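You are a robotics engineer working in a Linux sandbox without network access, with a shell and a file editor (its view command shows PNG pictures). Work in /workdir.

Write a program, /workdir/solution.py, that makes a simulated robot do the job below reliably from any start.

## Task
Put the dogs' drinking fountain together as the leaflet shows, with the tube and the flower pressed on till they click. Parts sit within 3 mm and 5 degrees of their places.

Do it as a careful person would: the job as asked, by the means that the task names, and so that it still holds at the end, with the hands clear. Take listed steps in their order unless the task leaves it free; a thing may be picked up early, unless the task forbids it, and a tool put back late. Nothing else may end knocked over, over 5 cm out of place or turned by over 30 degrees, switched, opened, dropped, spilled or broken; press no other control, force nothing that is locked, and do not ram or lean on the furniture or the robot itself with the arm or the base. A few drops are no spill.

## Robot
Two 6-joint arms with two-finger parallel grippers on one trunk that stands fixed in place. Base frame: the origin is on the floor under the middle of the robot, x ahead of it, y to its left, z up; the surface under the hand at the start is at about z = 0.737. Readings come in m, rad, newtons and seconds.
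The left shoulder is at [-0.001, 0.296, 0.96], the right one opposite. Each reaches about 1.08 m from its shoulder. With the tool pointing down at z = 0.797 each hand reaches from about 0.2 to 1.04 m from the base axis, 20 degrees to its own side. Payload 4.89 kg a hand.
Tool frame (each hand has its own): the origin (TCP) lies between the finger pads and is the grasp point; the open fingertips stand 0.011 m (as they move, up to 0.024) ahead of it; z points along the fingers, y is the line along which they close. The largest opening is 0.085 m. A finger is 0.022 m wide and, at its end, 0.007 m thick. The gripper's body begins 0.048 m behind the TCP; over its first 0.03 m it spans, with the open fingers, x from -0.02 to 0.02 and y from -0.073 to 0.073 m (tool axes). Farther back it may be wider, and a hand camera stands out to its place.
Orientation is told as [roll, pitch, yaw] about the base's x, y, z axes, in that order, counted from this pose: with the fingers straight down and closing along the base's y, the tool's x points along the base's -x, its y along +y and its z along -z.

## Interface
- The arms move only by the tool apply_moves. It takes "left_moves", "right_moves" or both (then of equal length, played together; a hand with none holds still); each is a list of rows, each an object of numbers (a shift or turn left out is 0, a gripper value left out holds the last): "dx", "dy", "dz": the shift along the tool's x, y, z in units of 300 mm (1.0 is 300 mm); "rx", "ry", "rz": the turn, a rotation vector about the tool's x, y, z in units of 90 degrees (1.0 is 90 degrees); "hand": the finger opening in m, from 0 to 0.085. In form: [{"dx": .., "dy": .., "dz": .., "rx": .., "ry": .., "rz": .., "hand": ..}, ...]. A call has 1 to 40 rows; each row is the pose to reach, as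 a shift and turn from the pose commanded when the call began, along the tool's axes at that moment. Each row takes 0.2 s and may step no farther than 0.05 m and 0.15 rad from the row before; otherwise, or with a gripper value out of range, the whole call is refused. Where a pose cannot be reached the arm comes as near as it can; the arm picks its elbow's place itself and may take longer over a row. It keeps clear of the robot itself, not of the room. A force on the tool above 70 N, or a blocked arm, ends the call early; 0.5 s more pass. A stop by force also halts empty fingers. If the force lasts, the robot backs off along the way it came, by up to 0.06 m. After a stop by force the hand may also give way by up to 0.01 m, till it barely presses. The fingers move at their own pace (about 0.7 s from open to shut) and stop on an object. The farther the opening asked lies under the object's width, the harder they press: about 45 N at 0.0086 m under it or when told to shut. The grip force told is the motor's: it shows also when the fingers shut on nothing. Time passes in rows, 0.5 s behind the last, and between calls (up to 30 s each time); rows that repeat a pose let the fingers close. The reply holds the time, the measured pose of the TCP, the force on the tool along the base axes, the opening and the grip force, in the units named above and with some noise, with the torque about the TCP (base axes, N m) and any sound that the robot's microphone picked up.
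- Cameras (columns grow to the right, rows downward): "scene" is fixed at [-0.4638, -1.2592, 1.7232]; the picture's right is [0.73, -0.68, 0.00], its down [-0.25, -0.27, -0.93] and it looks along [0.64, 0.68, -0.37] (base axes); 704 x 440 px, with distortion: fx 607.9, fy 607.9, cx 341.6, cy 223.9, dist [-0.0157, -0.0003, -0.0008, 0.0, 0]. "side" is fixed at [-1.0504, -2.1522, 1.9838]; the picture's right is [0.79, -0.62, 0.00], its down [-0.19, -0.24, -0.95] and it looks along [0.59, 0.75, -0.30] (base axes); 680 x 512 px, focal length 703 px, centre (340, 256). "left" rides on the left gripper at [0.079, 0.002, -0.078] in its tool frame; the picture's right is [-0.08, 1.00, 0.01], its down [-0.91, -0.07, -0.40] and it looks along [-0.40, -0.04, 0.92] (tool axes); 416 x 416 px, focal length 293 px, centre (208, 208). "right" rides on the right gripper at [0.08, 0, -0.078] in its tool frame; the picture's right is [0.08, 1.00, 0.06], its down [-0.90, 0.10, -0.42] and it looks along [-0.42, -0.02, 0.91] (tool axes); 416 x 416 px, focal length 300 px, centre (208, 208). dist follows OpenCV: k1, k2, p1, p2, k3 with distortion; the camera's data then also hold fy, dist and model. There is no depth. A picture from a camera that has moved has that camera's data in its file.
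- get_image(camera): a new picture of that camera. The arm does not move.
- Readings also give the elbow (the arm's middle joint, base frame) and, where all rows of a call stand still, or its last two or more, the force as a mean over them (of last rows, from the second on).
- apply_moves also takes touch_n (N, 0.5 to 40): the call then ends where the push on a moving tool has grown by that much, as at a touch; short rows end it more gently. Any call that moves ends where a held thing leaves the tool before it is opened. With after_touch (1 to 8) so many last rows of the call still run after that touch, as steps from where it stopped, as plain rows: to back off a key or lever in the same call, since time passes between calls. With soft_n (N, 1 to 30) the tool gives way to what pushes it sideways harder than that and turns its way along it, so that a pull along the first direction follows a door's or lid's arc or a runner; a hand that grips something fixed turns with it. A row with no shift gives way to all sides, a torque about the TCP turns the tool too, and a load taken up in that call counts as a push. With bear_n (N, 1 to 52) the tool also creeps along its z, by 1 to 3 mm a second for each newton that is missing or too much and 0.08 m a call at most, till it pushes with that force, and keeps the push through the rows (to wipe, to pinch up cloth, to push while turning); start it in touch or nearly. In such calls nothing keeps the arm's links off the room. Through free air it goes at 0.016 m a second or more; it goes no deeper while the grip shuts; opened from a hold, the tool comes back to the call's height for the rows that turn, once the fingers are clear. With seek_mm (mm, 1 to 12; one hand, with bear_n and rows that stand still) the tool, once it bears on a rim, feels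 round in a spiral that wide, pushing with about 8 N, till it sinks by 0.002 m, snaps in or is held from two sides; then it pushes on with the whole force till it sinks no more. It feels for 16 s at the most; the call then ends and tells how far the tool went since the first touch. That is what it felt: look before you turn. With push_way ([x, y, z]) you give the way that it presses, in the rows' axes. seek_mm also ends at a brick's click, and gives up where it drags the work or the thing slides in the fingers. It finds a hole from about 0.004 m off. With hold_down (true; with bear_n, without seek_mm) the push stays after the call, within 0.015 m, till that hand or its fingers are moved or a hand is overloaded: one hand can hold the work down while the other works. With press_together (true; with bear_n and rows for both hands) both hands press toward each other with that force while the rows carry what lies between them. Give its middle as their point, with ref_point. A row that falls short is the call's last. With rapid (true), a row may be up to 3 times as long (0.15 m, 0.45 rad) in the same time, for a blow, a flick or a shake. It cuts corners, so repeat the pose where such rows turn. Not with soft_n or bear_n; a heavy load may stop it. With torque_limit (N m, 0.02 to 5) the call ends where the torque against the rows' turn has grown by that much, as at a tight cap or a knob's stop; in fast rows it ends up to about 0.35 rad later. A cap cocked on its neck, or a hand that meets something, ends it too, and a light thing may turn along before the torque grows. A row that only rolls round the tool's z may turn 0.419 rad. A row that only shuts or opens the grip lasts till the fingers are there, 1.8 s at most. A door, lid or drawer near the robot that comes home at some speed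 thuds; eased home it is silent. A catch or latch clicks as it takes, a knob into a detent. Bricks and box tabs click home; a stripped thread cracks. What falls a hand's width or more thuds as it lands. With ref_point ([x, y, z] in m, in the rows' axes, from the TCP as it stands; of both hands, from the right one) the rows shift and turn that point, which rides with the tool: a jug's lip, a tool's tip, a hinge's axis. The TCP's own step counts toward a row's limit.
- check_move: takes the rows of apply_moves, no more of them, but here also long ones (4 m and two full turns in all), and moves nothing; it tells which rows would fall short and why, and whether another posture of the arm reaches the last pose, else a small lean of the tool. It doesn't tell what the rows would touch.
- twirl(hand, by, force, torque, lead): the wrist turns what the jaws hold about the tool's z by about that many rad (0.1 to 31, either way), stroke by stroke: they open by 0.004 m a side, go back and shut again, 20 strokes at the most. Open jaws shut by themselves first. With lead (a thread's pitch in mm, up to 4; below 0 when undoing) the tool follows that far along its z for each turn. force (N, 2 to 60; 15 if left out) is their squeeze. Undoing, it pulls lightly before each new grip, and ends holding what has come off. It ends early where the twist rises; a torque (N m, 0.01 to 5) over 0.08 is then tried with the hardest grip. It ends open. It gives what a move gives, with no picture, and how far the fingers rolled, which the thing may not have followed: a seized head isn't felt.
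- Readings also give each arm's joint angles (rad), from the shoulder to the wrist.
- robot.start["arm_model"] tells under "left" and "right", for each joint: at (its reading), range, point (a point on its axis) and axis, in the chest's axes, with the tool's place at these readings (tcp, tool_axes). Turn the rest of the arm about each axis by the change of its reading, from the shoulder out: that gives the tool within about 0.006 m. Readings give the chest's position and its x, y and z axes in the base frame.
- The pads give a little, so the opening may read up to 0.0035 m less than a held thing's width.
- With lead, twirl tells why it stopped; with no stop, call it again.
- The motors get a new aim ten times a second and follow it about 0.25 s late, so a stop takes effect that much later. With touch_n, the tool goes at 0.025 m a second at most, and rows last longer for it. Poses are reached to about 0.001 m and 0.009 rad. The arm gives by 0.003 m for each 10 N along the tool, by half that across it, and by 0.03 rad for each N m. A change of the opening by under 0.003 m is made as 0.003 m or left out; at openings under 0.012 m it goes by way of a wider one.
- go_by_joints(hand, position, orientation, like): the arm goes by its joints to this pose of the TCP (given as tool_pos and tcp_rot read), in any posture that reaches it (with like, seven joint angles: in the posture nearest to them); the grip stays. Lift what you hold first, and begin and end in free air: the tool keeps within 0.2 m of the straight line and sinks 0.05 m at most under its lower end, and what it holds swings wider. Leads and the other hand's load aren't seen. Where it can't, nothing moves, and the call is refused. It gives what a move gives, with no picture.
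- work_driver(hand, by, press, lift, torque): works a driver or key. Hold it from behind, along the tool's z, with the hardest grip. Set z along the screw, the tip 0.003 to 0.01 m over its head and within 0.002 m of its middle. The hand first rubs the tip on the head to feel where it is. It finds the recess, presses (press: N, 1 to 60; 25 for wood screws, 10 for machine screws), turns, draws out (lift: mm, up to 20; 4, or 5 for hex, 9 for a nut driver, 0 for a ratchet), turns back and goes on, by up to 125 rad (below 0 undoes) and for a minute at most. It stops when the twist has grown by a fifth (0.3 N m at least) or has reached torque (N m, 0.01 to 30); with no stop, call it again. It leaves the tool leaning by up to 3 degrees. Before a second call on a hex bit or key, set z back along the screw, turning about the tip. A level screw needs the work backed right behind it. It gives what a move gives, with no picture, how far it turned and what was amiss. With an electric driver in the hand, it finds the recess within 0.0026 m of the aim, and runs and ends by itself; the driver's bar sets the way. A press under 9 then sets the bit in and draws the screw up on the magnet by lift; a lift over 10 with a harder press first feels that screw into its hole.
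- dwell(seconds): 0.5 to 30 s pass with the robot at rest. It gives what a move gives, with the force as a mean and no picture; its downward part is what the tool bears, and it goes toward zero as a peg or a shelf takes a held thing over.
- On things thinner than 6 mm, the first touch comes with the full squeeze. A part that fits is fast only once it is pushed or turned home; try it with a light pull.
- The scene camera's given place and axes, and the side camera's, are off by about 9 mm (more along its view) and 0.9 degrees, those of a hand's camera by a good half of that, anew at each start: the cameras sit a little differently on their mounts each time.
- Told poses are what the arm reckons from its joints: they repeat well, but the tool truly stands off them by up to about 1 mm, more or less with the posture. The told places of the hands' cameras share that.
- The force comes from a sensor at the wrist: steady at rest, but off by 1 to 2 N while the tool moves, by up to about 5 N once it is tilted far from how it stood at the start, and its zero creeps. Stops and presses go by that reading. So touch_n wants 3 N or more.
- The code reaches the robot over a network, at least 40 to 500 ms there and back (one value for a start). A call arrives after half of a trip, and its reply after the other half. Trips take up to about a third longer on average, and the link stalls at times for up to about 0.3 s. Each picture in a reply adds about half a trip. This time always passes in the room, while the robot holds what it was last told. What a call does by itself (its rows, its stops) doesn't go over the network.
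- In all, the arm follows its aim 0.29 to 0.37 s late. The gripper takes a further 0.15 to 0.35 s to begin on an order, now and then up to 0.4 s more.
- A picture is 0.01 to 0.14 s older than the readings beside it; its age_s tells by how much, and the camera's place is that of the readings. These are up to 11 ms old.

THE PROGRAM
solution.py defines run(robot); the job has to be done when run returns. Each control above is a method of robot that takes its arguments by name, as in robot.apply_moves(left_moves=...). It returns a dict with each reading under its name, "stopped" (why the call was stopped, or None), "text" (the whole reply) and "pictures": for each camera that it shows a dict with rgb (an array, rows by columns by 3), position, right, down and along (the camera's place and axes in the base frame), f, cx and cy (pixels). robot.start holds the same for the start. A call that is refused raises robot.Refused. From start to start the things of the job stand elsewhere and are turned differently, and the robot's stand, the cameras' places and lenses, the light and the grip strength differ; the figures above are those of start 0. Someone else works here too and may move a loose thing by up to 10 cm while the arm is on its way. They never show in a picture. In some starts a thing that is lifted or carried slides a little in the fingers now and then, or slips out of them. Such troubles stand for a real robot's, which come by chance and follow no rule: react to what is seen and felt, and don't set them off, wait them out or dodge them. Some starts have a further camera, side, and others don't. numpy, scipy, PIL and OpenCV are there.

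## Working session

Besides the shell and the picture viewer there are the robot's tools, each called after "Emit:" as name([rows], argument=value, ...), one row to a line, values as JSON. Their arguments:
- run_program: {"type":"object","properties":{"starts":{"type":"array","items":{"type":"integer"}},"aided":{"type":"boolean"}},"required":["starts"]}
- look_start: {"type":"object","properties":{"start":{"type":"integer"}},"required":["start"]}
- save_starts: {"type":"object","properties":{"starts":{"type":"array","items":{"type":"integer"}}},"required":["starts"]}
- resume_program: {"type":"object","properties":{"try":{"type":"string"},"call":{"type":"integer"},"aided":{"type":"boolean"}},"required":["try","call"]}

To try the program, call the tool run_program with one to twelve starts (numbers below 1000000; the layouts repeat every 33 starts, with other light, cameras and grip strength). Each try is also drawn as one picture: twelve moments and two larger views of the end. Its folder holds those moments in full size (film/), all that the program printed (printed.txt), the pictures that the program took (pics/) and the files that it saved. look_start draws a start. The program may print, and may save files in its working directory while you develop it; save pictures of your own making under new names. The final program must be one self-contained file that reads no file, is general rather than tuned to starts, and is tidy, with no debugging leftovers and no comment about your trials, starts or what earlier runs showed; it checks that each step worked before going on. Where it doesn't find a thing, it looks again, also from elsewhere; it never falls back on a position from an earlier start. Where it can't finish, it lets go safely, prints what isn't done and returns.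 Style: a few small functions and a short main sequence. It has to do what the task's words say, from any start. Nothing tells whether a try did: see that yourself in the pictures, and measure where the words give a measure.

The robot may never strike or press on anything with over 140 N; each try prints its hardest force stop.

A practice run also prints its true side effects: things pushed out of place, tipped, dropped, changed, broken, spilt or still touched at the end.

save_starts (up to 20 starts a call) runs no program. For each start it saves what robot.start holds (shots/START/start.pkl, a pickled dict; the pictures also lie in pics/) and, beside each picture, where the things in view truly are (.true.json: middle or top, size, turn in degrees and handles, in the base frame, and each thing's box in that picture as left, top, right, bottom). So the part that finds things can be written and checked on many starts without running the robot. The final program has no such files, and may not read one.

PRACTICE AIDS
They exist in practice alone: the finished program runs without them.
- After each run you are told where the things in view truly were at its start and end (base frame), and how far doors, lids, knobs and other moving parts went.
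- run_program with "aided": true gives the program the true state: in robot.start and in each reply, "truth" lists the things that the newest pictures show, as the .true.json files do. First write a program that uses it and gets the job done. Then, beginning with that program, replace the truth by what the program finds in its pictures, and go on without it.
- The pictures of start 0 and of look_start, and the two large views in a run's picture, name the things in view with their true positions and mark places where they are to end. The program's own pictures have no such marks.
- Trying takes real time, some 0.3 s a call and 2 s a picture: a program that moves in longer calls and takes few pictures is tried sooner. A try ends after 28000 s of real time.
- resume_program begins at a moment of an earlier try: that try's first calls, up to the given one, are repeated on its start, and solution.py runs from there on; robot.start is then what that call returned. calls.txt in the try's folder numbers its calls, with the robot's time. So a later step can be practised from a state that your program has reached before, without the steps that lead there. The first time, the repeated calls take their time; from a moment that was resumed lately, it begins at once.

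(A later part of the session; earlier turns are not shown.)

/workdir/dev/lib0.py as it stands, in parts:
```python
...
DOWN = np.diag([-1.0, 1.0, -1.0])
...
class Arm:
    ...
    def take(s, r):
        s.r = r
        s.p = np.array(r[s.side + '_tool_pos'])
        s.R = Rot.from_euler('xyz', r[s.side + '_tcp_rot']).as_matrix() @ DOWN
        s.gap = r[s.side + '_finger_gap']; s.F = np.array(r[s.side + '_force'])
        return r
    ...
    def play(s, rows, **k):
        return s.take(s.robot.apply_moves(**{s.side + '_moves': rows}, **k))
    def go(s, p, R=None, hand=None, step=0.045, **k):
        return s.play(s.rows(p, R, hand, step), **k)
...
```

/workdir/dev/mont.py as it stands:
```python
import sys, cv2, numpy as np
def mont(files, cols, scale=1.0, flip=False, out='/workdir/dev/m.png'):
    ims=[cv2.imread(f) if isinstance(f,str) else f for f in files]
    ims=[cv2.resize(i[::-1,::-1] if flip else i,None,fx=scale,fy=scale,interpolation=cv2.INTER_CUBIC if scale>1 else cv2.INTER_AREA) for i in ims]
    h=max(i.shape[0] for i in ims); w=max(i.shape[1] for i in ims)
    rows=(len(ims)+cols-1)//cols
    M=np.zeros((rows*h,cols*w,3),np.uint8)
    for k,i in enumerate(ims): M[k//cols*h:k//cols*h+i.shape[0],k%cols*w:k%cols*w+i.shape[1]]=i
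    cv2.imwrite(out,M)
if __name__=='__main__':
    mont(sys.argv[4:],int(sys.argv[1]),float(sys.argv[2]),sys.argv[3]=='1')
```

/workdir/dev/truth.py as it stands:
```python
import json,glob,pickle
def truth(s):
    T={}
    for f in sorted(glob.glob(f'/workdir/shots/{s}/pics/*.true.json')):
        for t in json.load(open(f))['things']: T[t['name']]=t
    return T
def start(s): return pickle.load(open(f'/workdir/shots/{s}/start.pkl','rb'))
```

View /workdir/dev/m.png

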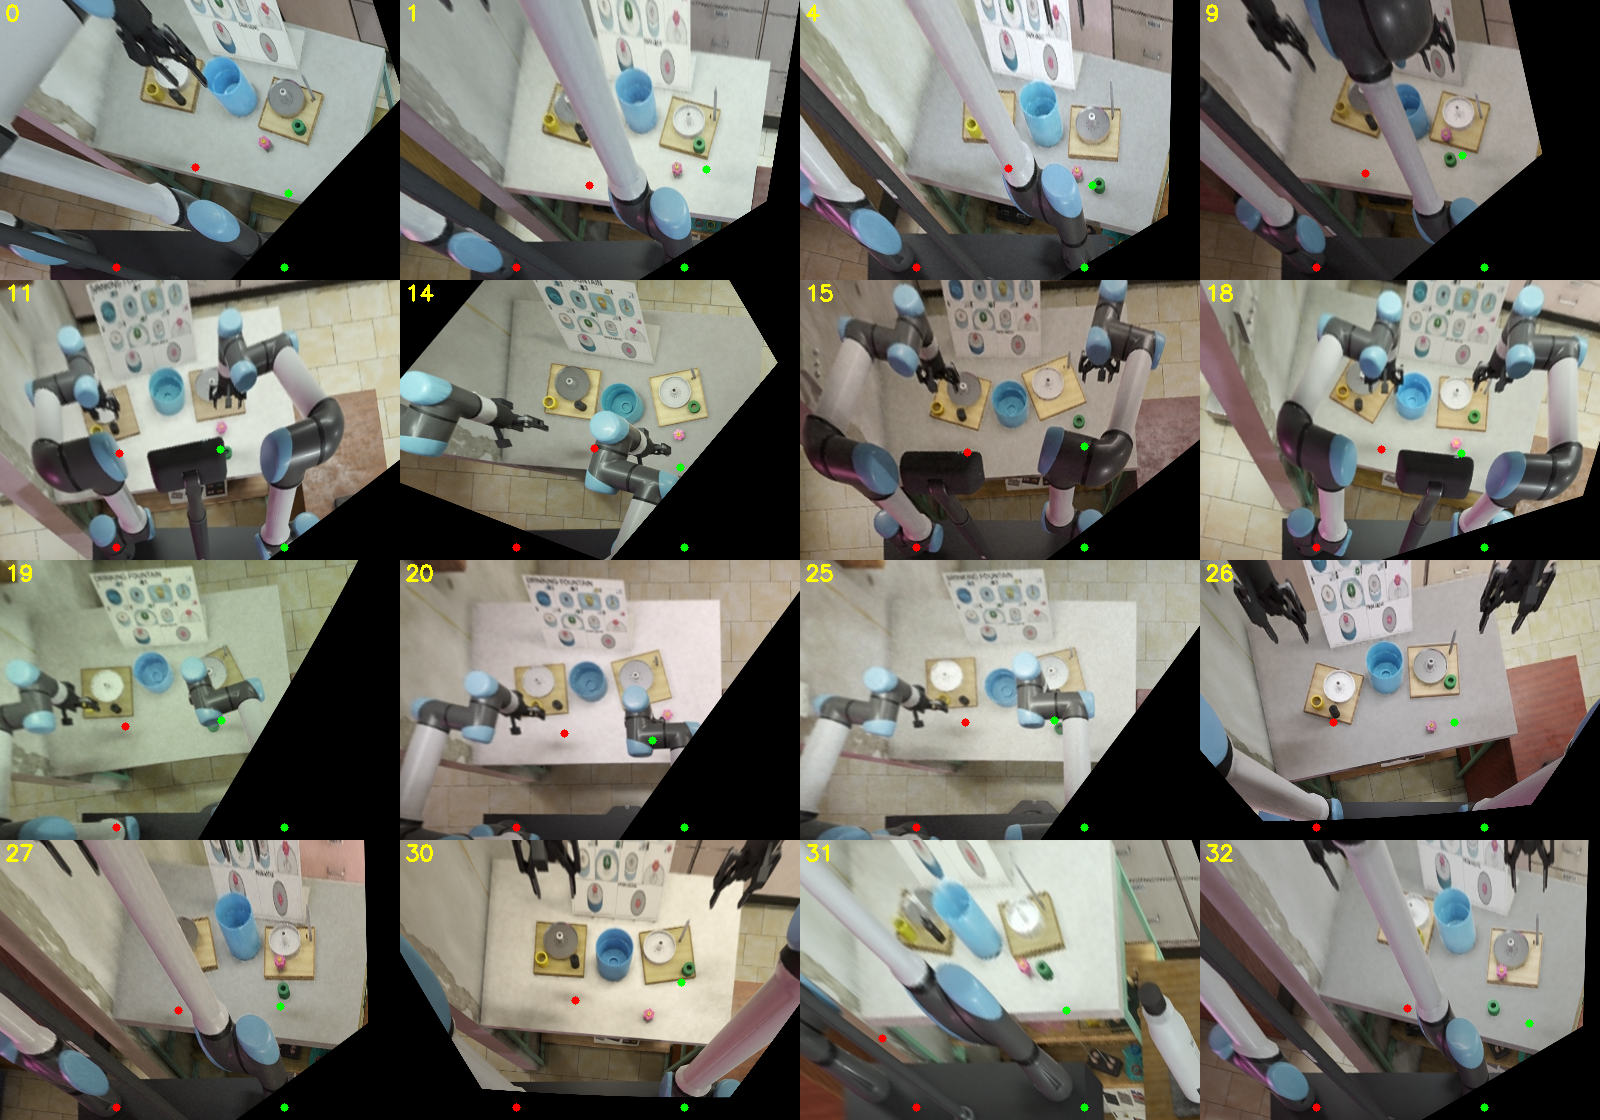

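```bash
cd /workdir/dev; cat > geo.py <<'E'
import pickle, numpy as np, cv2, sys
from scipy.spatial.transform import Rotation as Rot
from scipy.optimize import least_squares
from scipy.ndimage import map_coordinates
from truth import *
from mont import mont
S=pickle.load(open('../runs/004_start0/shots.pkl','rb')); T=truth(0)
G={'fountain basin':[(.081,.0855,0,.080),(.073,.081,0,.052),(0,.073,0,.004),(.023,.029,.004,.012)],
'fountain pump':[(0,.0215,0,.031),(0,.004,.031,.044)],
'foam sleeve':[(.023,.029,0,.024)],
'filter holder':[(.074,.078,0,.014),(.012,.074,0,.004),(.0085,.012,.004,.028)],
'carbon cartridge':[(.0135,.029,0,.018)],
'drinking dish':[(.082,.085,.008,.016),(.014,.082,.008,.012),(.0085,.014,.012,.032)],
'riser tube':[(0,.0074,0,.072),(0,.004,.072,.082)],
'flower spout':[(.0025,.009,.023,.028)]}
def cam(c,k):
    R=np.array([c['right'],c['down'],c['along']]).T
    return c['position']+R@k[:3], R@Rot.from_rotvec(k[3:6]).as_matrix(), c['f']*(1+k[6])
def proj(C,P):
    d=(P-C[0])@C[1]; return d[...,:2]/d[...,2:]*C[2]+207.5
def hidden(P,eye,rings):
    D=eye-P; h=np.zeros(len(P),bool); e=3e-4
    for a,b,z0,z1 in rings:
        t0=np.clip((z0+e-P[:,2])/D[:,2],0,1); t1=np.clip((z1-e-P[:,2])/D[:,2],0,1)
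        tm=np.clip(-(P[:,:2]*D[:,:2]).sum(1)/(D[:,:2]**2).sum(1),t0,t1)
        r=lambda t:np.linalg.norm(P[:,:2]+t[:,None]*D[:,:2],axis=1)
        h|=(t1>t0)&(r(tm)<b-e)&(np.maximum(r(t0),r(t1))>a+e)
    return h
def circles(rings):
    return sorted({(r,z) for a,b,z0,z1 in rings for r in (a,b) for z in (z0,z1) if r>0})
def pts(r,z,a): return np.c_[r*np.cos(a),r*np.sin(a),a*0+z]
def search(im,uv,n,w):
    s=np.arange(-w-1,w+1.01,.25); q=uv[:,None]+s[None,:,None]*n[:,None]; t=n[:,::-1]*[1,-1]
    v=sum(cv2.remap(im,*(q+k*t[:,None]).astype(np.float32).transpose(2,0,1),cv2.INTER_CUBIC) for k in (-1,0,1))/3
    g=np.linalg.norm(v[:,8:]-v[:,:-8],axis=2); s=s[4:-4]
    pk=np.zeros_like(g); pk[:,1:-1]=g[:,1:-1]*((g[:,1:-1]>=g[:,2:])&(g[:,1:-1]>=g[:,:-2]))
    i=(pk*np.exp(-.5*(s/w)**2)).argmax(1); return s[i],pk[np.arange(len(i)),i]
for side,names in (('L',['fountain pump','foam sleeve','filter holder']),('R',['fountain basin','flower spout','carbon cartridge','drinking dish','riser tube'])):
    views=[v for v in S if v.rsplit(' ',1)[0] in names]
    IM={v:cv2.GaussianBlur(S[v]['rgb'].astype(np.float32),(0,0),.5) for v in views}
    pos0=np.array([T[n]['centre'][:2]+[T[n]['foot_top_z'][0]] for n in names]); pos=pos0.copy()
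    CI=[(i,)+c for i,n in enumerate(names) for c in circles(G[n])]; rz0=np.array([c[1:] for c in CI]); rzs=rz0.copy()
    k=np.zeros(7)
    for it,w in enumerate((14,10,8,6,4,4,4,3,3,2,2,1.5,1.5)):
        M=[]
        for v in views:
            C=cam(S[v],k)
            for j,(i,r0,z0) in enumerate(CI):
                if it<3 and r0<max(g[1] for g in G[names[i]]): continue
                if np.linalg.norm(C[0]-pos[i])>.36: continue
                a=np.linspace(0,2*np.pi,int(16+r0*1000),endpoint=False)
                a=a[~hidden(pts(r0,z0,a),C[0]-pos[i],G[names[i]])]
                P=pts(*rzs[j],a)+pos[i]; uv=proj(C,P); t=proj(C,pts(*rzs[j],a+.01)+pos[i])-uv; n=t[:,::-1]*[1,-1]/np.linalg.norm(t,axis=1)[:,None]
                ok=(uv>8).all(1)&(uv<408).all(1)&~((uv[:,1]>255)&(abs(uv[:,0]-208)>95))&((P-C[0])@C[1][:,2]>0)
                if ok.sum()<4: continue
                a,uv,n=a[ok],uv[ok],n[ok]; s,g=search(IM[v],uv,n,w); ok=g>10
                M.append((v,i,j,a[ok],(uv+s[:,None]*n)[ok],n[ok]))
        def un(x): return x[:7],x[7:7+pos.size].reshape(-1,3),x[7+pos.size:].reshape(-1,2)
        def res(x):
            k,p,q=un(x); Cs={v:cam(S[v],k) for v in views}
            return np.concatenate([((proj(Cs[v],pts(*q[j],a)+p[i])-e)*n).sum(1) for v,i,j,a,e,n in M]+[(p-pos0).ravel()*(1e4 if it<4 else 3e3),(q-rz0).ravel()*(1e5 if it<4 else 100),k[6:]*(1e4 if it<8 else 10)])
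        x=np.r_[k,pos.ravel(),rzs.ravel()]
        r=res(x); J=np.array([(res(x+1e-6*e)-r)/1e-6 for e in np.eye(len(x))]).T; N=sum(len(m[3]) for m in M); d=0*x
        for _ in range(10):
            W=np.ones(len(r)); W[:N]=1/np.sqrt(1+((r+J@d)[:N]/(w/5))**2); d=np.linalg.lstsq(J*W[:,None],-r*W,rcond=None)[0]
        k,pos,rzs=un(x+d)
    r=res(x+d); print(side,'cam',np.round(k*1000,2),'med',np.median(abs(r[:N]))); print(np.round((pos-pos0)*1000,2))
    jj=np.concatenate([[m[2]]*len(m[3]) for m in M])
    for j,c in enumerate(CI):
        if (jj==j).sum()>10: print(names[c[0]],np.round(rz0[j]*1000,1),np.round(rzs[j]*1000,2),(jj==j).sum(),'%.2f'%np.median(abs(r[:N][jj==j])))
    ims=[]
    for i,nm in enumerate(names):
        for t in ('mid','low'):
            v=nm+' '+t; C=cam(S[v],k); R=max(g[1] for g in G[nm]); H=max(g[3] for g in G[nm]); c=proj(C,pos[i]+[0,0,H/2]); w=int(C[2]*max(2.7*R,1.3*H,.07)/np.linalg.norm(pos[i]+[0,0,H/2]-C[0])); sc=400/w
            A=np.array([[sc,0,200-sc*c[0]],[0,sc,200-sc*c[1]]]); im=cv2.warpAffine(S[v]['rgb'][:,:,::-1].copy(),A,(400,400),flags=cv2.INTER_CUBIC)
            for m in M:
                if m[0]==v and m[1]==i:
                    for q in proj(C,pts(*rzs[m[2]],m[3])+pos[i]): cv2.circle(im,tuple(np.round(A@np.r_[q,1]).astype(int)),1,(0,0,255),-1)
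            ims.append(im)
    globals()['ims'+side]=ims
mont(imsL+imsR,4,1,True)
E
time python3 geo.py
```

```text
L cam [-1.13  0.45  7.22 -1.81 -2.06  5.03  2.18] med 0.24435526898876753
[[-0.27  0.37  0.  ]
 [ 0.26 -0.04  0.  ]
 [-0.23 -0.31  0.01]]
fountain pump [ 4. 31.] [ 4.28 32.05] 110 0.24
fountain pump [ 4. 44.] [ 3.17 43.48] 125 0.25
fountain pump [21.5  0. ] [21.31  0.84] 160 0.24
fountain pump [21.5 31. ] [21.37 29.78] 313 0.24
foam sleeve [23.  0.] [22.34  1.03] 191 0.24
foam sleeve [23. 24.] [22.06 24.04] 365 0.24
foam sleeve [29.  0.] [28.83  0.73] 180 0.25
foam sleeve [29. 24.] [28.98 22.94] 418 0.25
filter holder [ 8.5 28. ] [ 7.98 28.11] 222 0.24
filter holder [12.  4.] [13.03  4.23] 164 0.25
filter holder [12. 28.] [11.74 27.64] 204 0.28
filter holder [74.  0.] [73.89  3.71] 20 0.23
filter holder [74.  4.] [73.81  4.1 ] 389 0.24
filter holder [74. 14.] [73.85 13.88] 696 0.25
filter holder [78.  0.] [7.799e+01 2.000e-02] 312 0.24
filter holder [78. 14.] [78.14 14.07] 757 0.24
R cam [ -2.18   1.75   3.03 -17.55  -5.66  -5.51  -0.78] med 0.24639952211925176
[[ 0.43 -0.41  0.03]
 [ 0.07  0.14  0.01]
 [ 0.01 -0.06  0.  ]
 [-0.32 -0.09 -0.02]
 [ 0.13  0.41 -0.  ]]
fountain basin [23.  4.] [23.23 11.51] 105 0.28
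fountain basin [23. 12.] [22.68 12.51] 147 0.45
fountain basin [29.  4.] [28.97 14.42] 48 0.02
fountain basin [29. 12.] [29.02 14.72] 157 0.24
fountain basin [73.  0.] [72.08  1.51] 12 0.25
fountain basin [73.  4.] [68.8   9.96] 206 0.47
fountain basin [73. 52.] [71.92 46.54] 301 0.24
fountain basin [81. 52.] [79.86 46.69] 271 0.25
fountain basin [81. 80.] [80.83 79.56] 340 0.25
fountain basin [85.5  0. ] [84.02  5.5 ] 69 0.02
fountain basin [85.5 80. ] [83.97 79.62] 355 0.25
flower spout [ 2.5 23. ] [ 2.65 28.03] 27 0.14
flower spout [ 2.5 28. ] [ 2.6  28.19] 72 0.21
flower spout [ 9. 23.] [ 9.1  25.95] 53 0.23
flower spout [ 9. 28.] [ 9.07 25.83] 99 0.24
carbon cartridge [13.5  0. ] [13.73  1.  ] 70 0.26
carbon cartridge [13.5 18. ] [13.49 17.82] 172 0.24
carbon cartridge [29.  0.] [28.79  0.67] 139 0.24
carbon cartridge [29. 18.] [28.92 16.77] 275 0.25
drinking dish [ 8.5 12. ] [8.47 6.99] 33 0.18
drinking dish [ 8.5 32. ] [ 7.98 31.78] 174 0.25
drinking dish [14. 12.] [15.03  9.8 ] 132 0.24
drinking dish [14. 32.] [15.06 29.65] 249 0.25
drinking dish [82.  8.] [80.14  9.82] 40 0.23
drinking dish [82. 12.] [80.17  9.51] 510 0.25
drinking dish [82. 16.] [81.89 13.51] 669 0.25
drinking dish [85.  8.] [84.89  6.4 ] 320 0.25
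drinking dish [85. 16.] [81.89 13.5 ] 688 0.25
riser tube [ 4. 72.] [ 4.52 71.96] 63 0.25
riser tube [ 4. 82.] [ 3.26 81.7 ] 105 0.26
riser tube [7.4 0. ] [ 7.35 -0.23] 110 0.24
riser tube [ 7.4 72. ] [ 7.44 71.65] 116 0.25
real	0m13.390s
user	0m18.887s
sys	0m0.208s
```

View /workdir/dev/m.png

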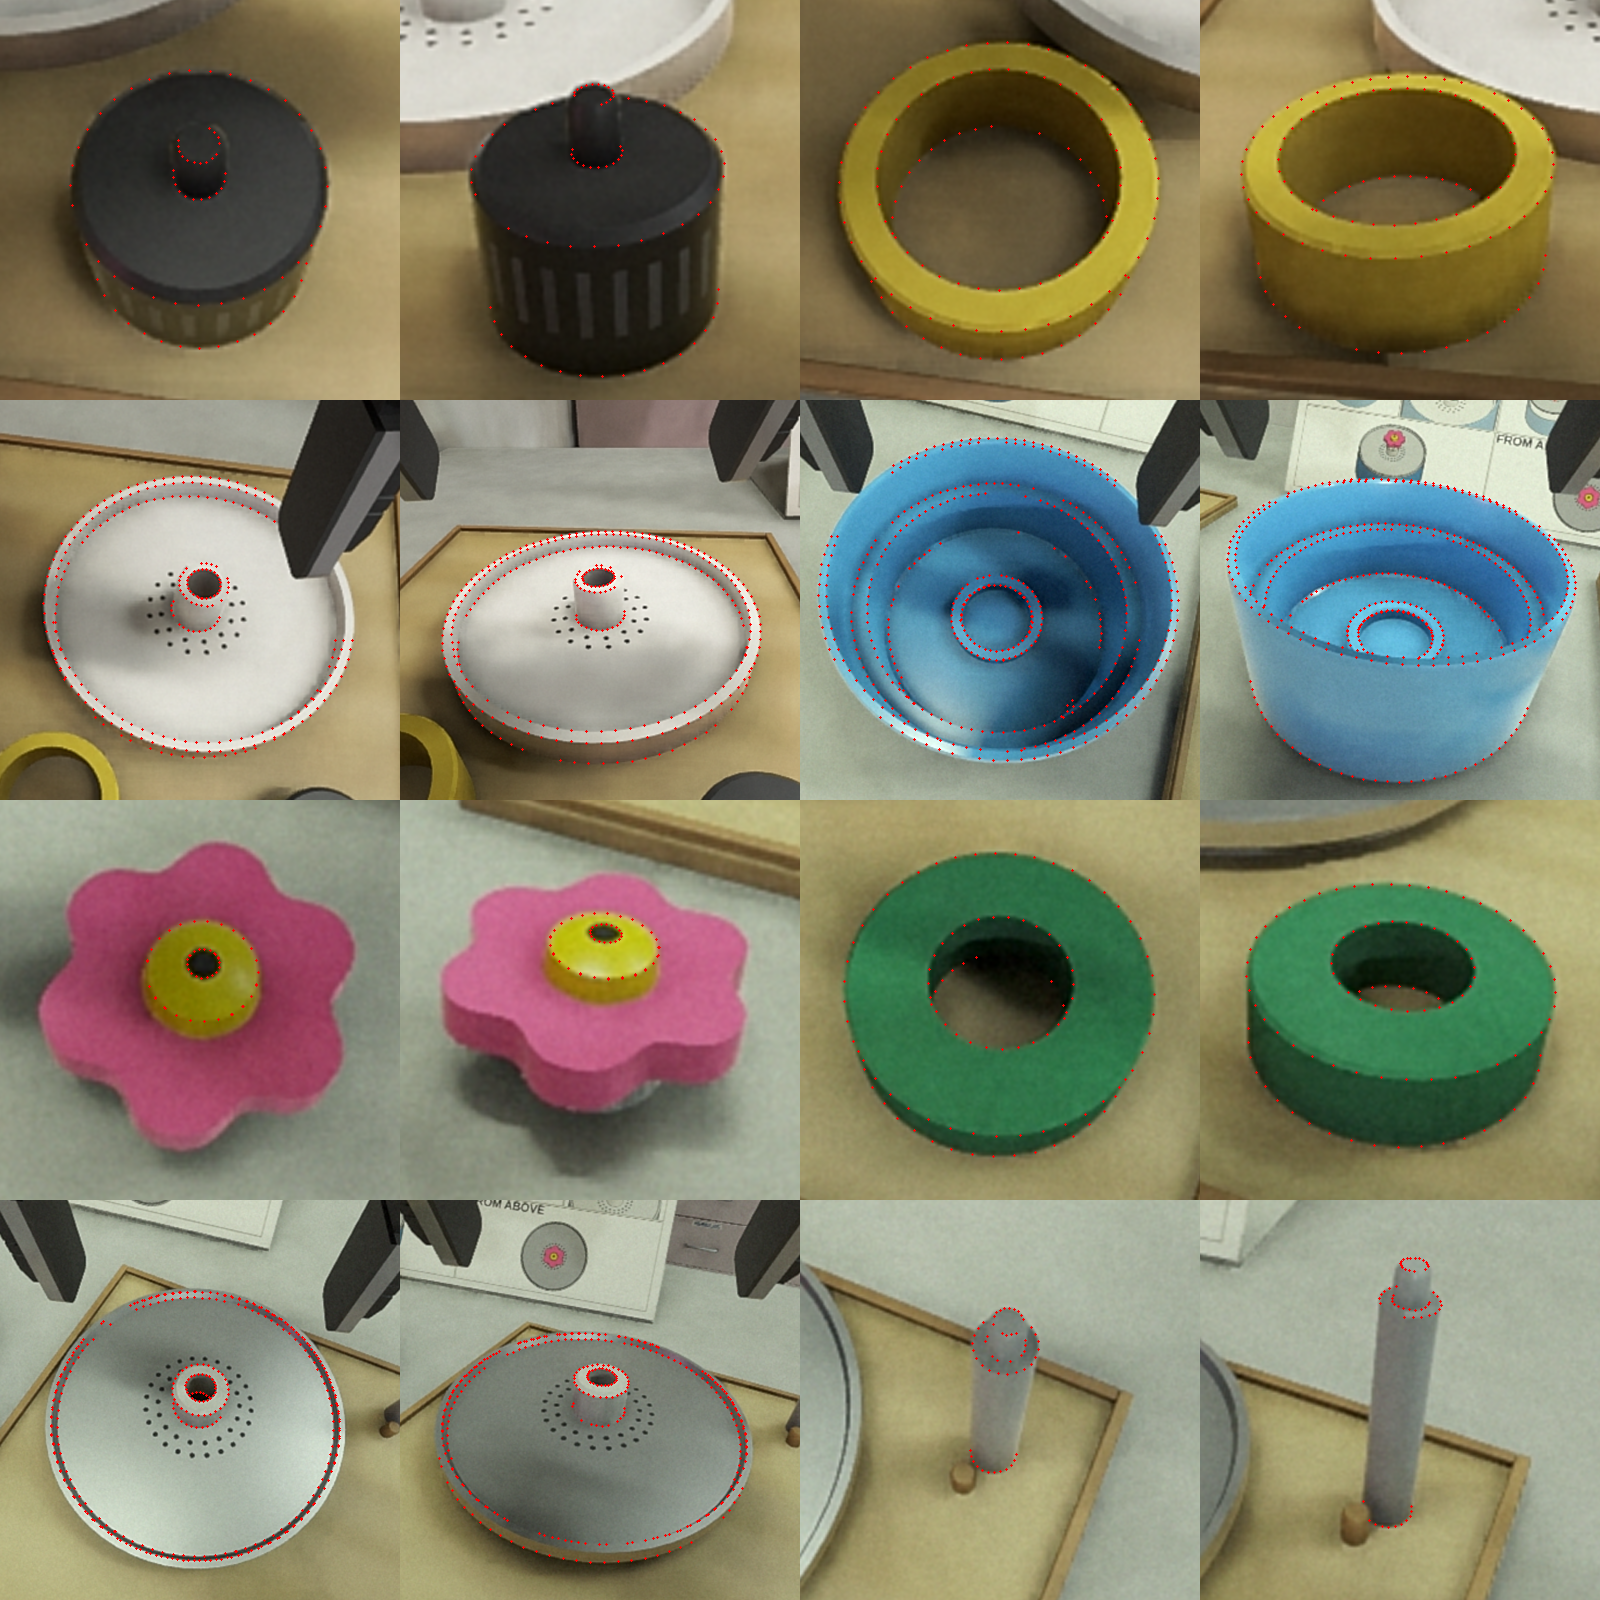

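```bash
cd /workdir/dev; cat > ex3.py <<'E'
def run(robot):
    T = {t['name']: np.array(t['centre'][:2] + t['foot_top_z'][:1]) for t in robot.start['truth']}
    yaws = {t['name']: t['yaw'] for t in robot.start['truth']}
    L, Rr = Arm(robot, 'left'), Arm(robot, 'right')
    home = {A: A.p.copy() for A in (L, Rr)}
    home[L] = np.array([.45, .25, 1.05]); home[Rr] = np.array([.45, -.4, 1.05])
    shots = {}
    B = T['fountain basin']
    known = ('t:', 'left_', 'right_', 'chest', 'left joints', 'right joints')
    def say(A, tag, ref):
        r = A.r
        print('  ', tag, np.round((A.p - ref) * 1000, 1), r[A.side + '_tcp_rot'], 'F', A.F, 'gap', A.gap, r[A.side + '_grasp_force'], r['stopped'], [l for l in r['text'].split('\n') if not l.startswith(known)])
    def snap(A, n, tag):
        r = robot.get_image(camera=A.side)
        shots[n + ' ' + tag] = dict(r['pictures'][A.side], p=A.p, R=A.R, gap=A.gap, side=A.side, truth=r['truth'])
        for t in r['truth']:
            if t['name'] == n: print('     true', np.round((np.array(t['centre'][:2] + t['foot_top_z'][:1]) - B) * 1000), t['tilt'])
    for n, A, w, gz, seat, entry, sq in (('fountain pump', L, .043, .032, .008, .015, .006), ('foam sleeve', L, .058, .026, .015, .042, .002), ('riser tube', Rr, .015, .066, .04, .054, .015),
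                          ('filter holder', Rr, .026, .034, .046, .124, .01), ('carbon cartridge', Rr, .058, .024+.006, .05, .124, .004), ('drinking dish', L, .030, .038, .074, .124, .01), ('flower spout', Rr, .048, .028, .112, .124, .01)):
        print(n)
        P = T[n]; up = np.array([0, 0, 1.])
        R = DOWN
        A.go(P + up * .15, R, min(.085, w + .025)); say(A, 'above', P); snap(A, n, 'above')
        A.go(P + up * (gz + .04), R); say(A, 'near', P)
        A.go(P + up * (gz + .04), R); say(A, 'near', P); snap(A, n, 'near')
        A.go(P + up * gz, R, touch_n=5); say(A, 'down', P)
        A.play([{'hand': w - sq}]); say(A, 'grip', P); snap(A, n, 'grip')
        A.go(P + up * (gz + .135), R); say(A, 'lift', P); snap(A, n, 'lift')
        A.go(B + up * (gz + .14), R); snap(A, n, 'over')
        for i in range(3): A.go(B + up * (gz + entry + .004), R); say(A, 'entry', B + up * gz)
        snap(A, n, 'entry')
        A.go(B + up * (gz + seat - .004), R, touch_n=4, step=.003); say(A, 'touch', B + up * gz)
        if A.p[2] - B[2] - gz > seat + .004:
            A.play([{}] * 5, bear_n=30 if n in ('riser tube', 'flower spout') else 10, seek_mm=3); say(A, 'seek', B + up * gz)
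        snap(A, n, 'in')
        A.play([{'hand': w + .012}]); say(A, 'open', B + up * gz)
        A.go(B + up * .18, R); snap(A, n, 'done')
        A.go(home[A], R)
    pickle.dump(shots, open('shots.pkl', 'wb'))
E
cat lib0.py ex3.py > ../solution.py
```

```text
(no output)
```

Emit:
run_program(starts=[15], aided=true)

```text
start 15: the program ran to its end; ended at 253 s after 158 calls; force stops 0; side effects: none; picture: runs/005_start15/film.png
truly, at the start (base frame, m): fountain basin middle [0.725, -0.056, 0.785], turned 84.0 degrees; fountain pump middle [0.689, 0.187, 0.775], turned 47.0 degrees; foam sleeve middle [0.721, 0.305, 0.765], turned -5.0 degrees; filter holder middle [0.853, -0.236, 0.767], turned 50.0 degrees; carbon cartridge middle [0.672, -0.391, 0.754], turned -111.0 degrees; drinking dish middle [0.818, 0.175, 0.769], turned -144.0 degrees; riser tube middle [0.941, -0.338, 0.794], turned 62.0 degrees; flower spout middle [0.527, -0.257, 0.759], turned -70.0 degrees; pump parts board middle [0.781, 0.196, 0.751], turned -106.0 degrees
truly, at the end (base frame, m): fountain basin middle [0.725, -0.056, 0.785], turned 75.0 degrees; fountain pump middle [0.725, -0.056, 0.773], turned 40.0 degrees; foam sleeve middle [0.726, -0.056, 0.772], turned -10.0 degrees; filter holder middle [0.725, -0.056, 0.806], turned 45.0 degrees; carbon cartridge middle [0.672, -0.39, 0.754], turned -112.0 degrees; drinking dish middle [0.726, -0.056, 0.834], turned -156.0 degrees; riser tube middle [0.725, -0.056, 0.825], turned 43.0 degrees; flower spout middle [0.726, -0.055, 0.872], turned -71.0 degrees; pump parts board middle [0.781, 0.196, 0.751], turned -106.0 degrees
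2.5] gap 0.0293 41.3 None []
   entry [ -0.4   0.2 128.4] [0.002, -0.002, -0.002] F [-0.1  0.2 -2.4] gap 0.0293 41.2 None []
     true [ -1.   0. 127.] 0
   touch [0.000e+00 1.000e-01 1.021e+02] [0.002, -0.002, -0.002] F [ 0.   0.3 -1.4] gap 0.0293 40.0 stopped in row 11 (left hand): the force on the tool changed by as much as was asked; the commanded pose now lies on the row's line, as far along as the tool got ["stopped in row 11 (left hand): the force on the tool changed by as much as was asked; the commanded pose now lies on the row's line, as far along as the tool got"]
   seek [ 1.6  1.1 69.1] [-0.004, 0.004, 0.028] F [-3.4  0.   7.7] gap 0.0275 34.6 None ['the left tool went since the first touch: [0.0007, 0.0003, -0.0043]']
     true [ 1.  0. 73.] 0
   open [ 1.5  1.  69.1] [-0.004, 0.002, 0.03] F [ 0.1  0.1 -0.5] gap 0.0425 0.0 None []
     true [ 1.  0. 73.] 0
flower spout
   above [  0.4  -0.5 149.5] [-0.003, 0.006, -0.002] F [-0.1 -0.1  0.9] gap 0.0732 0.0 None []
     true [-198. -201.    0.] 0
   near [ 0.1 -0.4 67.7] [0.002, 0.0, -0.002] F [-0.1  0.3  0.9] gap 0.0732 0.1 None []
   near [ 0.4 -0.4 67.9] [0.003, -0.002, -0.002] F [-0.2  0.2  1. ] gap 0.0732 0.0 None []
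     true [-198. -201.    0.] 0
   down [-0.4  0.  28.7] [-0.003, -0.007, 0.007] F [-0.4 -0.1  1.2] gap 0.0732 0.0 None []
   grip [-0.2  0.1 29.2] [-0.009, 0.0, 0.007] F [-0.2  0.1  1.9] gap 0.0535 47.2 None []
     true [-198. -201.    0.] 0
   lift [ -0.9  -0.6 162.3] [0.005, -0.003, -0.002] F [-0.5 -0.1  0.2] gap 0.0535 47.0 None []
     true [-198. -201.  133.] 1
     true [  1.   1. 138.] 0
   entry [ -0.2  -1.1 127.3] [0.002, 0.0, -0.002] F [-0.2 -0.1  0.6] gap 0.0535 47.4 None []
   entry [1.000e-01 1.000e-01 1.286e+02] [-0.004, 0.007, 0.007] F [-0.6  0.3  0.4] gap 0.0535 46.9 None []
   entry [1.000e-01 0.000e+00 1.271e+02] [-0.005, -0.005, -0.002] F [-0.6 -0.2  1. ] gap 0.0535 46.7 None []
     true [  0.   0. 126.] 0
   touch [  0.3   0.3 113.8] [0.002, 0.0, -0.002] F [-0.4 -0.2  1.4] gap 0.0535 47.3 stopped in row 7 (right hand): the force on the tool changed by as much as was asked; the commanded pose now lies on the row's line, as far along as the tool got ["stopped in row 7 (right hand): the force on the tool changed by as much as was asked; the commanded pose now lies on the row's line, as far along as the tool got"]
     true [  1.   1. 113.] 0
   open [  0.2   0.3 113.8] [0.002, 0.0, -0.002] F [-0.4  0.   0.6] gap 0.06 0.0 None []
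     true [  1.   1. 113.] 0
```

```bash
cd /workdir/dev; sed -e "s/: the force on the tool changed by as much as was asked; the commanded pose now lies on the row's line, as far along as the tool got/ TOUCH/g" ../runs/005_start15/printed.txt | grep -v "above\|near" | cut -c1-260 | head -112; python3 -c "
import pickle, numpy as np, cv2
from mont import mont
S=pickle.load(open('../runs/005_start15/shots.pkl','rb'))
N=['fountain pump','foam sleeve','riser tube','filter holder','carbon cartridge','drinking dish','flower spout']
mont([S[n+' '+t]['rgb'][:,:,::-1] for t in ['grip','over','entry','done'] for n in N],7,.68,True)
"
```

```text
fountain pump
     true [-36. 243.   8.] 0
     true [-36. 243.   8.] 0
   down [-0.2 -0.4 32.4] [0.0, 0.0, 0.0] F [-0.1  0.2 -0.6] gap 0.0685 0.0 None []
   grip [-0.2 -0.4 32.6] [0.0, 0.0, 0.0] F [ 0.3  0.1 -0.5] gap 0.0428 23.2 None []
     true [-36. 242.   8.] 0
   lift [0.000e+00 1.000e-01 1.671e+02] [0.0, 0.002, 0.002] F [ 0.4  0.5 -1.6] gap 0.0428 23.2 None []
     true [-36. 242. 142.] 0
     true [ -1.  -1. 139.] 0
   entry [ 0.4  0.1 19.1] [0.0, -0.005, 0.0] F [-0.3  0.  -0.9] gap 0.0428 23.5 None []
   entry [ 0.4  0.3 19.2] [0.0, -0.004, 0.002] F [ 0.4  0.1 -1.2] gap 0.0428 22.8 None []
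   entry [-0.3 -0.3 19.1] [0.002, 0.009, 0.002] F [-0.5  0.6 -0.6] gap 0.0428 23.6 None []
     true [-1. -1. 18.] 1
   touch [ 0.2 -0.2 13.5] [-0.006, 0.002, -0.007] F [-0.1 -0.6 -1.5] gap 0.0428 23.0 stopped in row 5 (left hand) TOUCH ["stopped in row 5 (left hand) TOUCH"]
   seek [3.3 1.8 4.7] [0.0, 0.0, 0.007] F [-3.5  2.1  7.4] gap 0.0428 23.1 None ['the left tool went since the first touch: [0.0032, 0.0019, -0.0017]']
     true [3. 1. 6.] 0
   open [3.3 1.8 4.7] [0.0, 0.0, 0.007] F [-0.6  0.2 -0.4] gap 0.0548 0.0 None []
     true [3. 1. 6.] 0
foam sleeve
     true [ -4. 361.   8.] 0
     true [ -4. 361.   8.] 0
   down [ 0.3 -0.4 25.9] [0.0, 0.004, 0.0] F [-0.2  0.5 -0.6] gap 0.0828 0.1 None []
   grip [ 0.2 -0.2 26. ] [-0.007, -0.004, 0.0] F [0.  0.7 0.5] gap 0.0565 1.8 None []
     true [ -4. 360.   8.] 0
   lift [ 1.300e+00 -1.000e-01  1.601e+02] [0.005, -0.003, 0.0] F [-0.1 -0.3 -0.3] gap 0.056 0.9 None []
     true [ -3. 360. 141.] 1
     true [ -2.   0. 139.] 1
   entry [-0.2 -1.3 45.8] [0.002, 0.004, 0.0] F [-0.2  0.8  0. ] gap 0.056 1.0 None []
   entry [-0.2  0.1 46.9] [-0.005, -0.002, 0.0] F [-0.5  0.3 -0.6] gap 0.056 1.2 None []
   entry [-0.3  0.  45.7] [-0.005, -0.002, 0.0] F [-0.4  0.1 -0.4] gap 0.056 0.9 None []
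     true [-1. -1. 45.] 0
   touch [-0.2  0.7 30.7] [0.007, -0.002, 0.0] F [-0.2  0.5 -0.8] gap 0.058 6.2 stopped in row 7 (left hand) TOUCH ["stopped in row 7 (left hand) TOUCH"]
   seek [ 0.1  1.5 -0.2] [0.024, -0.002, 0.019] F [0.2 0.5 1.3] gap 0.0575 5.4 stopped in row 5 (left hand): it sank and bears again, or is held from two sides; the commanded pose is now the measured one ['the left tool went since the first touch: [-0.0004, 0.
     true [-2.  0. 17.] 21
   open [ 0.   1.4 -0.2] [0.026, -0.002, 0.019] F [0.  0.2 0. ] gap 0.07 0.2 None []
     true [-2.  0. 16.] 21
riser tube
     true [ 216. -282.    8.] 0
     true [ 216. -282.    8.] 0
   down [-0.2 -0.4 65.2] [-0.002, 0.0, -0.002] F [-0.3  0.4  1.1] gap 0.04 0.0 None []
   grip [-0.2 -0.3 65.5] [-0.002, 0.0, -0.002] F [-0.5  0.5  0.9] gap 0.0147 46.5 None []
     true [ 216. -282.    8.] 0
   lift [ 2.000e-01 -3.000e-01  2.011e+02] [-0.002, 0.0, -0.002] F [ 0.1  0.1 -0.1] gap 0.0147 46.4 None []
     true [ 217. -282.  144.] 0
     true [  1.   1. 143.] 0
   entry [ 0.3 -0.4 58.1] [-0.002, -0.003, -0.002] F [-0.6  0.5  0.6] gap 0.0147 46.9 None []
   entry [-0.4  0.4 58.5] [0.005, 0.003, 0.007] F [-0.4  0.3  0.9] gap 0.0147 46.8 None []
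   entry [ 0.2 -0.3 57.3] [-0.002, -0.002, -0.002] F [-0.8  0.   0.6] gap 0.0147 46.9 None []
     true [ 1.  0. 58.] 0
   touch [ 0.3  0.3 38.9] [0.0, -0.004, -0.002] F [-0.6  0.6  1.3] gap 0.0147 46.2 stopped in row 8 (right hand) TOUCH ["stopped in row 8 (right hand) TOUCH"]
     true [ 1.  0. 39.] 0
   open [ 0.3  0.3 38.9] [0.0, -0.004, -0.002] F [-0.9  0.2  0.8] gap 0.0272 0.0 None []
     true [ 1.  1. 39.] 0
filter holder
     true [ 128. -180.    8.] 0
     true [ 128. -180.    8.] 0
   down [-0.8  0.4 34.4] [0.001, -0.002, 0.0] F [-0.3 -0.1  0.5] gap 0.0512 0.0 None []
   grip [-0.7  0.5 34.6] [-0.004, 0.005, -0.001] F [-0.2 -0.5  1. ] gap 0.026 40.6 None []
     true [ 128. -180.    8.] 0
   lift [ -0.3  -1.3 168.9] [0.002, -0.002, -0.001] F [-0.4  0.1 -0.5] gap 0.026 40.6 None []
     true [ 128. -181.  142.] 0
     true [  1.   1. 139.] 1
   entry [ 1.000e-01 -8.000e-01  1.283e+02] [0.002, -0.004, 0.0] F [-0.3  0.8  0. ] gap 0.026 39.8 None []
   entry [  0.4   0.7 127.9] [-0.003, 0.003, 0.0] F [-0.1  0.2  0.2] gap 0.026 40.3 None []
   entry [ -0.5   0.  127.8] [-0.003, 0.003, 0.0] F [-0.2 -0.2  0.3] gap 0.026 40.3 None []
     true [  0.   0. 127.] 0
   touch [-2.000e-01  1.000e-01  1.078e+02] [-0.003, 0.003, 0.0] F [-0.2 -0.1  1. ] gap 0.026 40.6 stopped in row 9 (right hand) TOUCH ["stopped in row 9 (right hand) TOUCH"]
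   seek [-1.  -1.2 77.5] [-0.019, 0.007, -0.003] F [-0.5  0.8  2.1] gap 0.026 40.2 stopped in row 5 (right hand): it sank and bears again, or is held from two sides; the commanded pose is now the measured one ['the right tool went since the first touch: [-0.00
     true [-1. -1. 73.] 3
   open [-1.  -1.2 77.5] [-0.019, 0.007, -0.002] F [-0.8  0.1  0.6] gap 0.038 0.0 None []
     true [ 1.  1. 47.] 0
carbon cartridge
     true [ -53. -335.    0.] 0
     true [ -53. -335.    0.] 0
   down [ 0.4  0.5 30.4] [-0.002, -0.009, -0.001] F [0.4 0.4 1.4] gap 0.0833 0.1 None []
   grip [ 0.3  0.5 30.5] [-0.003, -0.009, -0.001] F [0.2 0.7 0.9] gap 0.0545 0.0 None []
     true [ -53. -334.    0.] 0
   lift [ -0.5  -0.4 165.1] [0.0, 0.0, -0.002] F [-0.3 -0.4  0.5] gap 0.0545 0.0 None []
     true [ -53. -334.    0.] 0
     true [ -53. -334.    0.] 0
   entry [ -0.2   0.6 128.1] [0.0, 0.002, 0.007] F [0.2 0.1 0.9] gap 0.0545 0.0 None []
   entry [  0.4   0.  127.9] [0.0, 0.002, -0.002] F [ 0.1 -0.1  0.8] gap 0.0545 0.1 None []
   entry [ -0.2  -0.5 127.8] [0.0, 0.0, -0.002] F [ 0.  -0.2  0.6] gap 0.0545 0.1 None []
     true [ -53. -334.    0.] 0
   touch [-0.1  0.7 45.8] [0.0, 0.0, -0.002] F [-0.1 -0.1  0.8] gap 0.0545 0.0 None []
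     true [ -53. -334.    0.] 0
   open [-0.2  0.6 45.8] [0.0, 0.002, -0.002] F [0.2 0.  0.8] gap 0.0705 0.1 None []
     true [ -53. -334.    0.] 0
drinking dish
     true [ 93. 231.   8.] 0
     true [ 93. 231.   8.] 0
   down [ 0.2  0.5 38.4] [-0.005, -0.003, -0.002] F [-0.1  0.2 -0.2] gap 0.0548 0.1 None []
   grip [ 0.1  0.5 38.4] [-0.005, -0.003, -0.002] F [-0.1  0.4 -0.2] gap 0.0295 42.8 None []
     true [ 93. 231.   8.] 0
   lift [1.000e-01 3.000e-01 1.727e+02] [0.002, 0.0, -0.002] F [ 0.3  0.4 -2.3] gap 0.0295 42.2 None []
     true [ 93. 231. 142.] 0
     true [  1.  -1. 140.] 0
   entry [ -0.5   0.4 128.1] [-0.003, 0.005, 0.007] F [-0.3 -0.1 -1.9] gap 0.0293 41.3 None []
   entry [  0.2  -0.6 127.8] [0.002, -0.002, -0.002] F [-0.7  0.6 -2.5] gap 0.0293 41.3 None []
   entry [ -0.4   0.2 128.4] [0.002, -0.002, -0.002] F [-0.1  0.2 -2.4] gap 0.0293 41.2 None []
     true [ -1.   0. 127.] 0
   touch [0.000e+00 1.000e-01 1.021e+02] [0.002, -0.002, -0.002] F [ 0.   0.3 -1.4] gap 0.0293 40.0 stopped in row 11 (left hand) TOUCH ["stopped in row 11 (left hand) TOUCH"]
   seek [ 1.6  1.1 69.1] [-0.004, 0.004, 0.028] F [-3.4  0.   7.7] gap 0.0275 34.6 None ['the left tool went since the first touch: [0.0007, 0.0003, -0.0043]']
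     true [ 1.  0. 73.] 0
   open [ 1.5  1.  69.1] [-0.004, 0.002, 0.03] F [ 0.1  0.1 -0.5] gap 0.0425 0.0 None []
     true [ 1.  0. 73.] 0
flower spout
     true [-198. -201.    0.] 0
     true [-198. -201.    0.] 0
   down [-0.4  0.  28.7] [-0.003, -0.007, 0.007] F [-0.4 -0.1  1.2] gap 0.0732 0.0 None []
   grip [-0.2  0.1 29.2] [-0.009, 0.0, 0.007] F [-0.2  0.1  1.9] gap 0.0535 47.2 None []
     true [-198. -201.    0.] 0
```

View /workdir/dev/m.png

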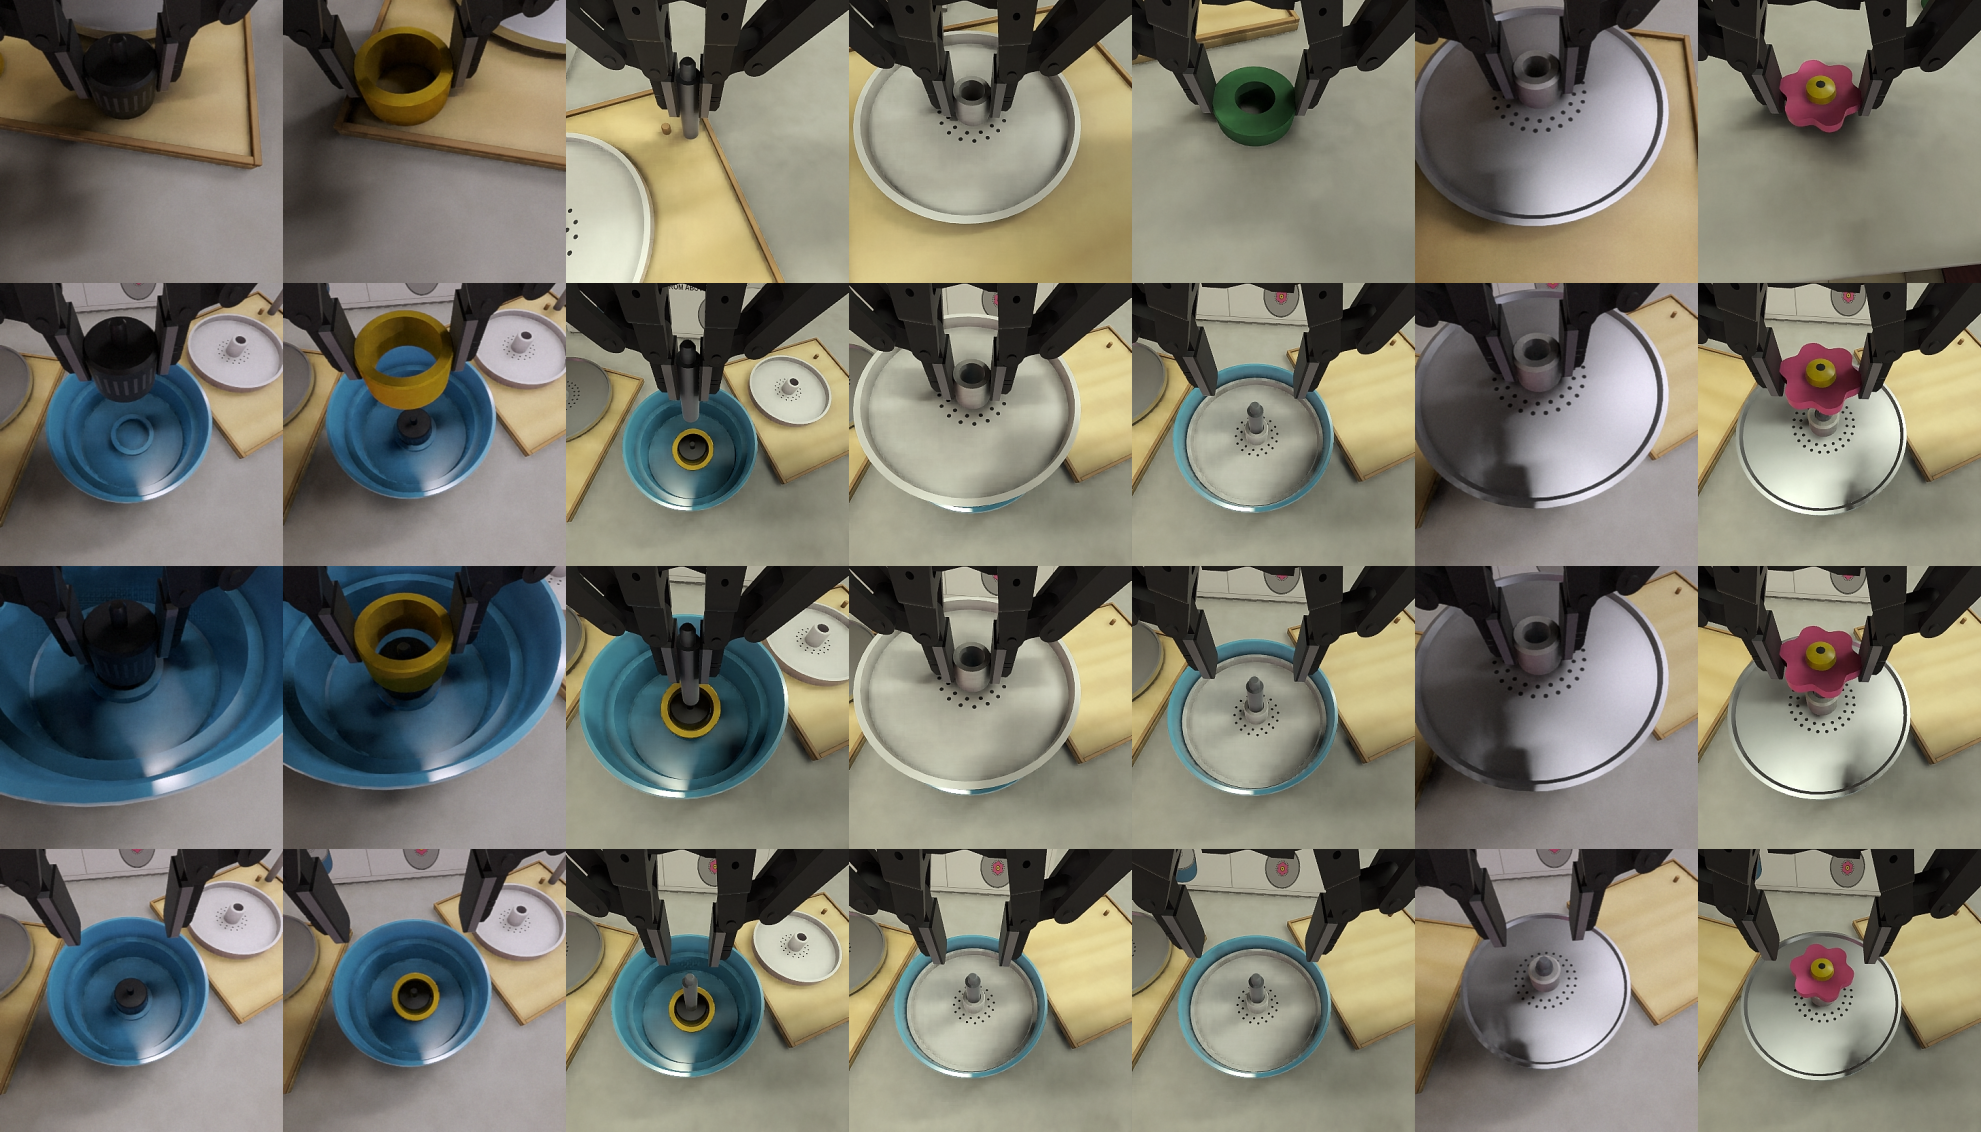

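```bash
cd /workdir/dev; sed -n 56,70p ../runs/005_start15/calls.txt;  tail -8 ../runs/005_start15/calls.txt; cat > ex4.py <<'E'
def run(robot):
    A = Arm(robot, 'right')
    cp, cR = A.p.copy(), A.R.copy()
    def go(p, R, hold=0, tag=''):
        nonlocal cp, cR
        A.p, A.R = cp, cR
        rows = A.rows(p, R); rows += rows[-1:] * hold
        A.play(rows); cp, cR = np.array(p), R
        show(tag)
    def show(tag): print(tag, A.r['t'], np.round((A.p - cp) * 1000, 1), np.round(Rot.from_matrix(A.R @ cR.T).as_rotvec() * 1000), A.r['right_joint angles'])
    P = np.array([.72, -.1, .95])
    go(P, DOWN)
    for i in range(3): A.take(robot.dwell(seconds=1)); show('dwell')
    for i in range(1, 7): go(P + [.0003 * i, 0, 0], DOWN, tag='x')
    for i in range(1, 7): go(P + [.0018, .0003 * i, 0], DOWN, tag='y')
    for i in range(1, 7): go(P + [0, 0, -.002 * i], DOWN, tag='z')
    for i in range(1, 5): go(P + [0, 0, -.012 - .01 * i], DOWN, tag='Z')
    for i in range(3): go(P, DOWN, tag='up'); go(P + [0, 0, -.02], DOWN, tag='dn')
    for i in range(3): go(P, DOWN, 6, tag='uph'); go(P + [0, 0, -.02], DOWN, 6, tag='dnh')
    print(robot.check_move(right_moves=[{'dx': -1.0}]))
    print(robot.check_move(right_moves=[{'dx': -0.1}]))
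    print(robot.check_move(right_moves=[{'dy': 0.8, 'dx': .5, 'dz': -.5}]))
E
cat lib0.py ex4.py > ../solution.py
```

```text
56 94.4 s get_image
57 96.9 s apply_moves
58 97.2 s get_image
59 98.5 s apply_moves
60 99.6 s apply_moves
61 100.6 s apply_moves
62 100.8 s get_image
63 103.5 s apply_moves
64 103.8 s get_image
65 105.3 s apply_moves
66 106.6 s apply_moves
67 106.8 s get_image
68 110.1 s apply_moves
69 114.0 s apply_moves
70 114.2 s get_image
151 243.2 s apply_moves
152 243.4 s get_image
153 245.8 s apply_moves
154 246.0 s get_image
155 247.9 s apply_moves
156 249.0 s apply_moves
157 249.2 s get_image
158 252.4 s apply_moves
```

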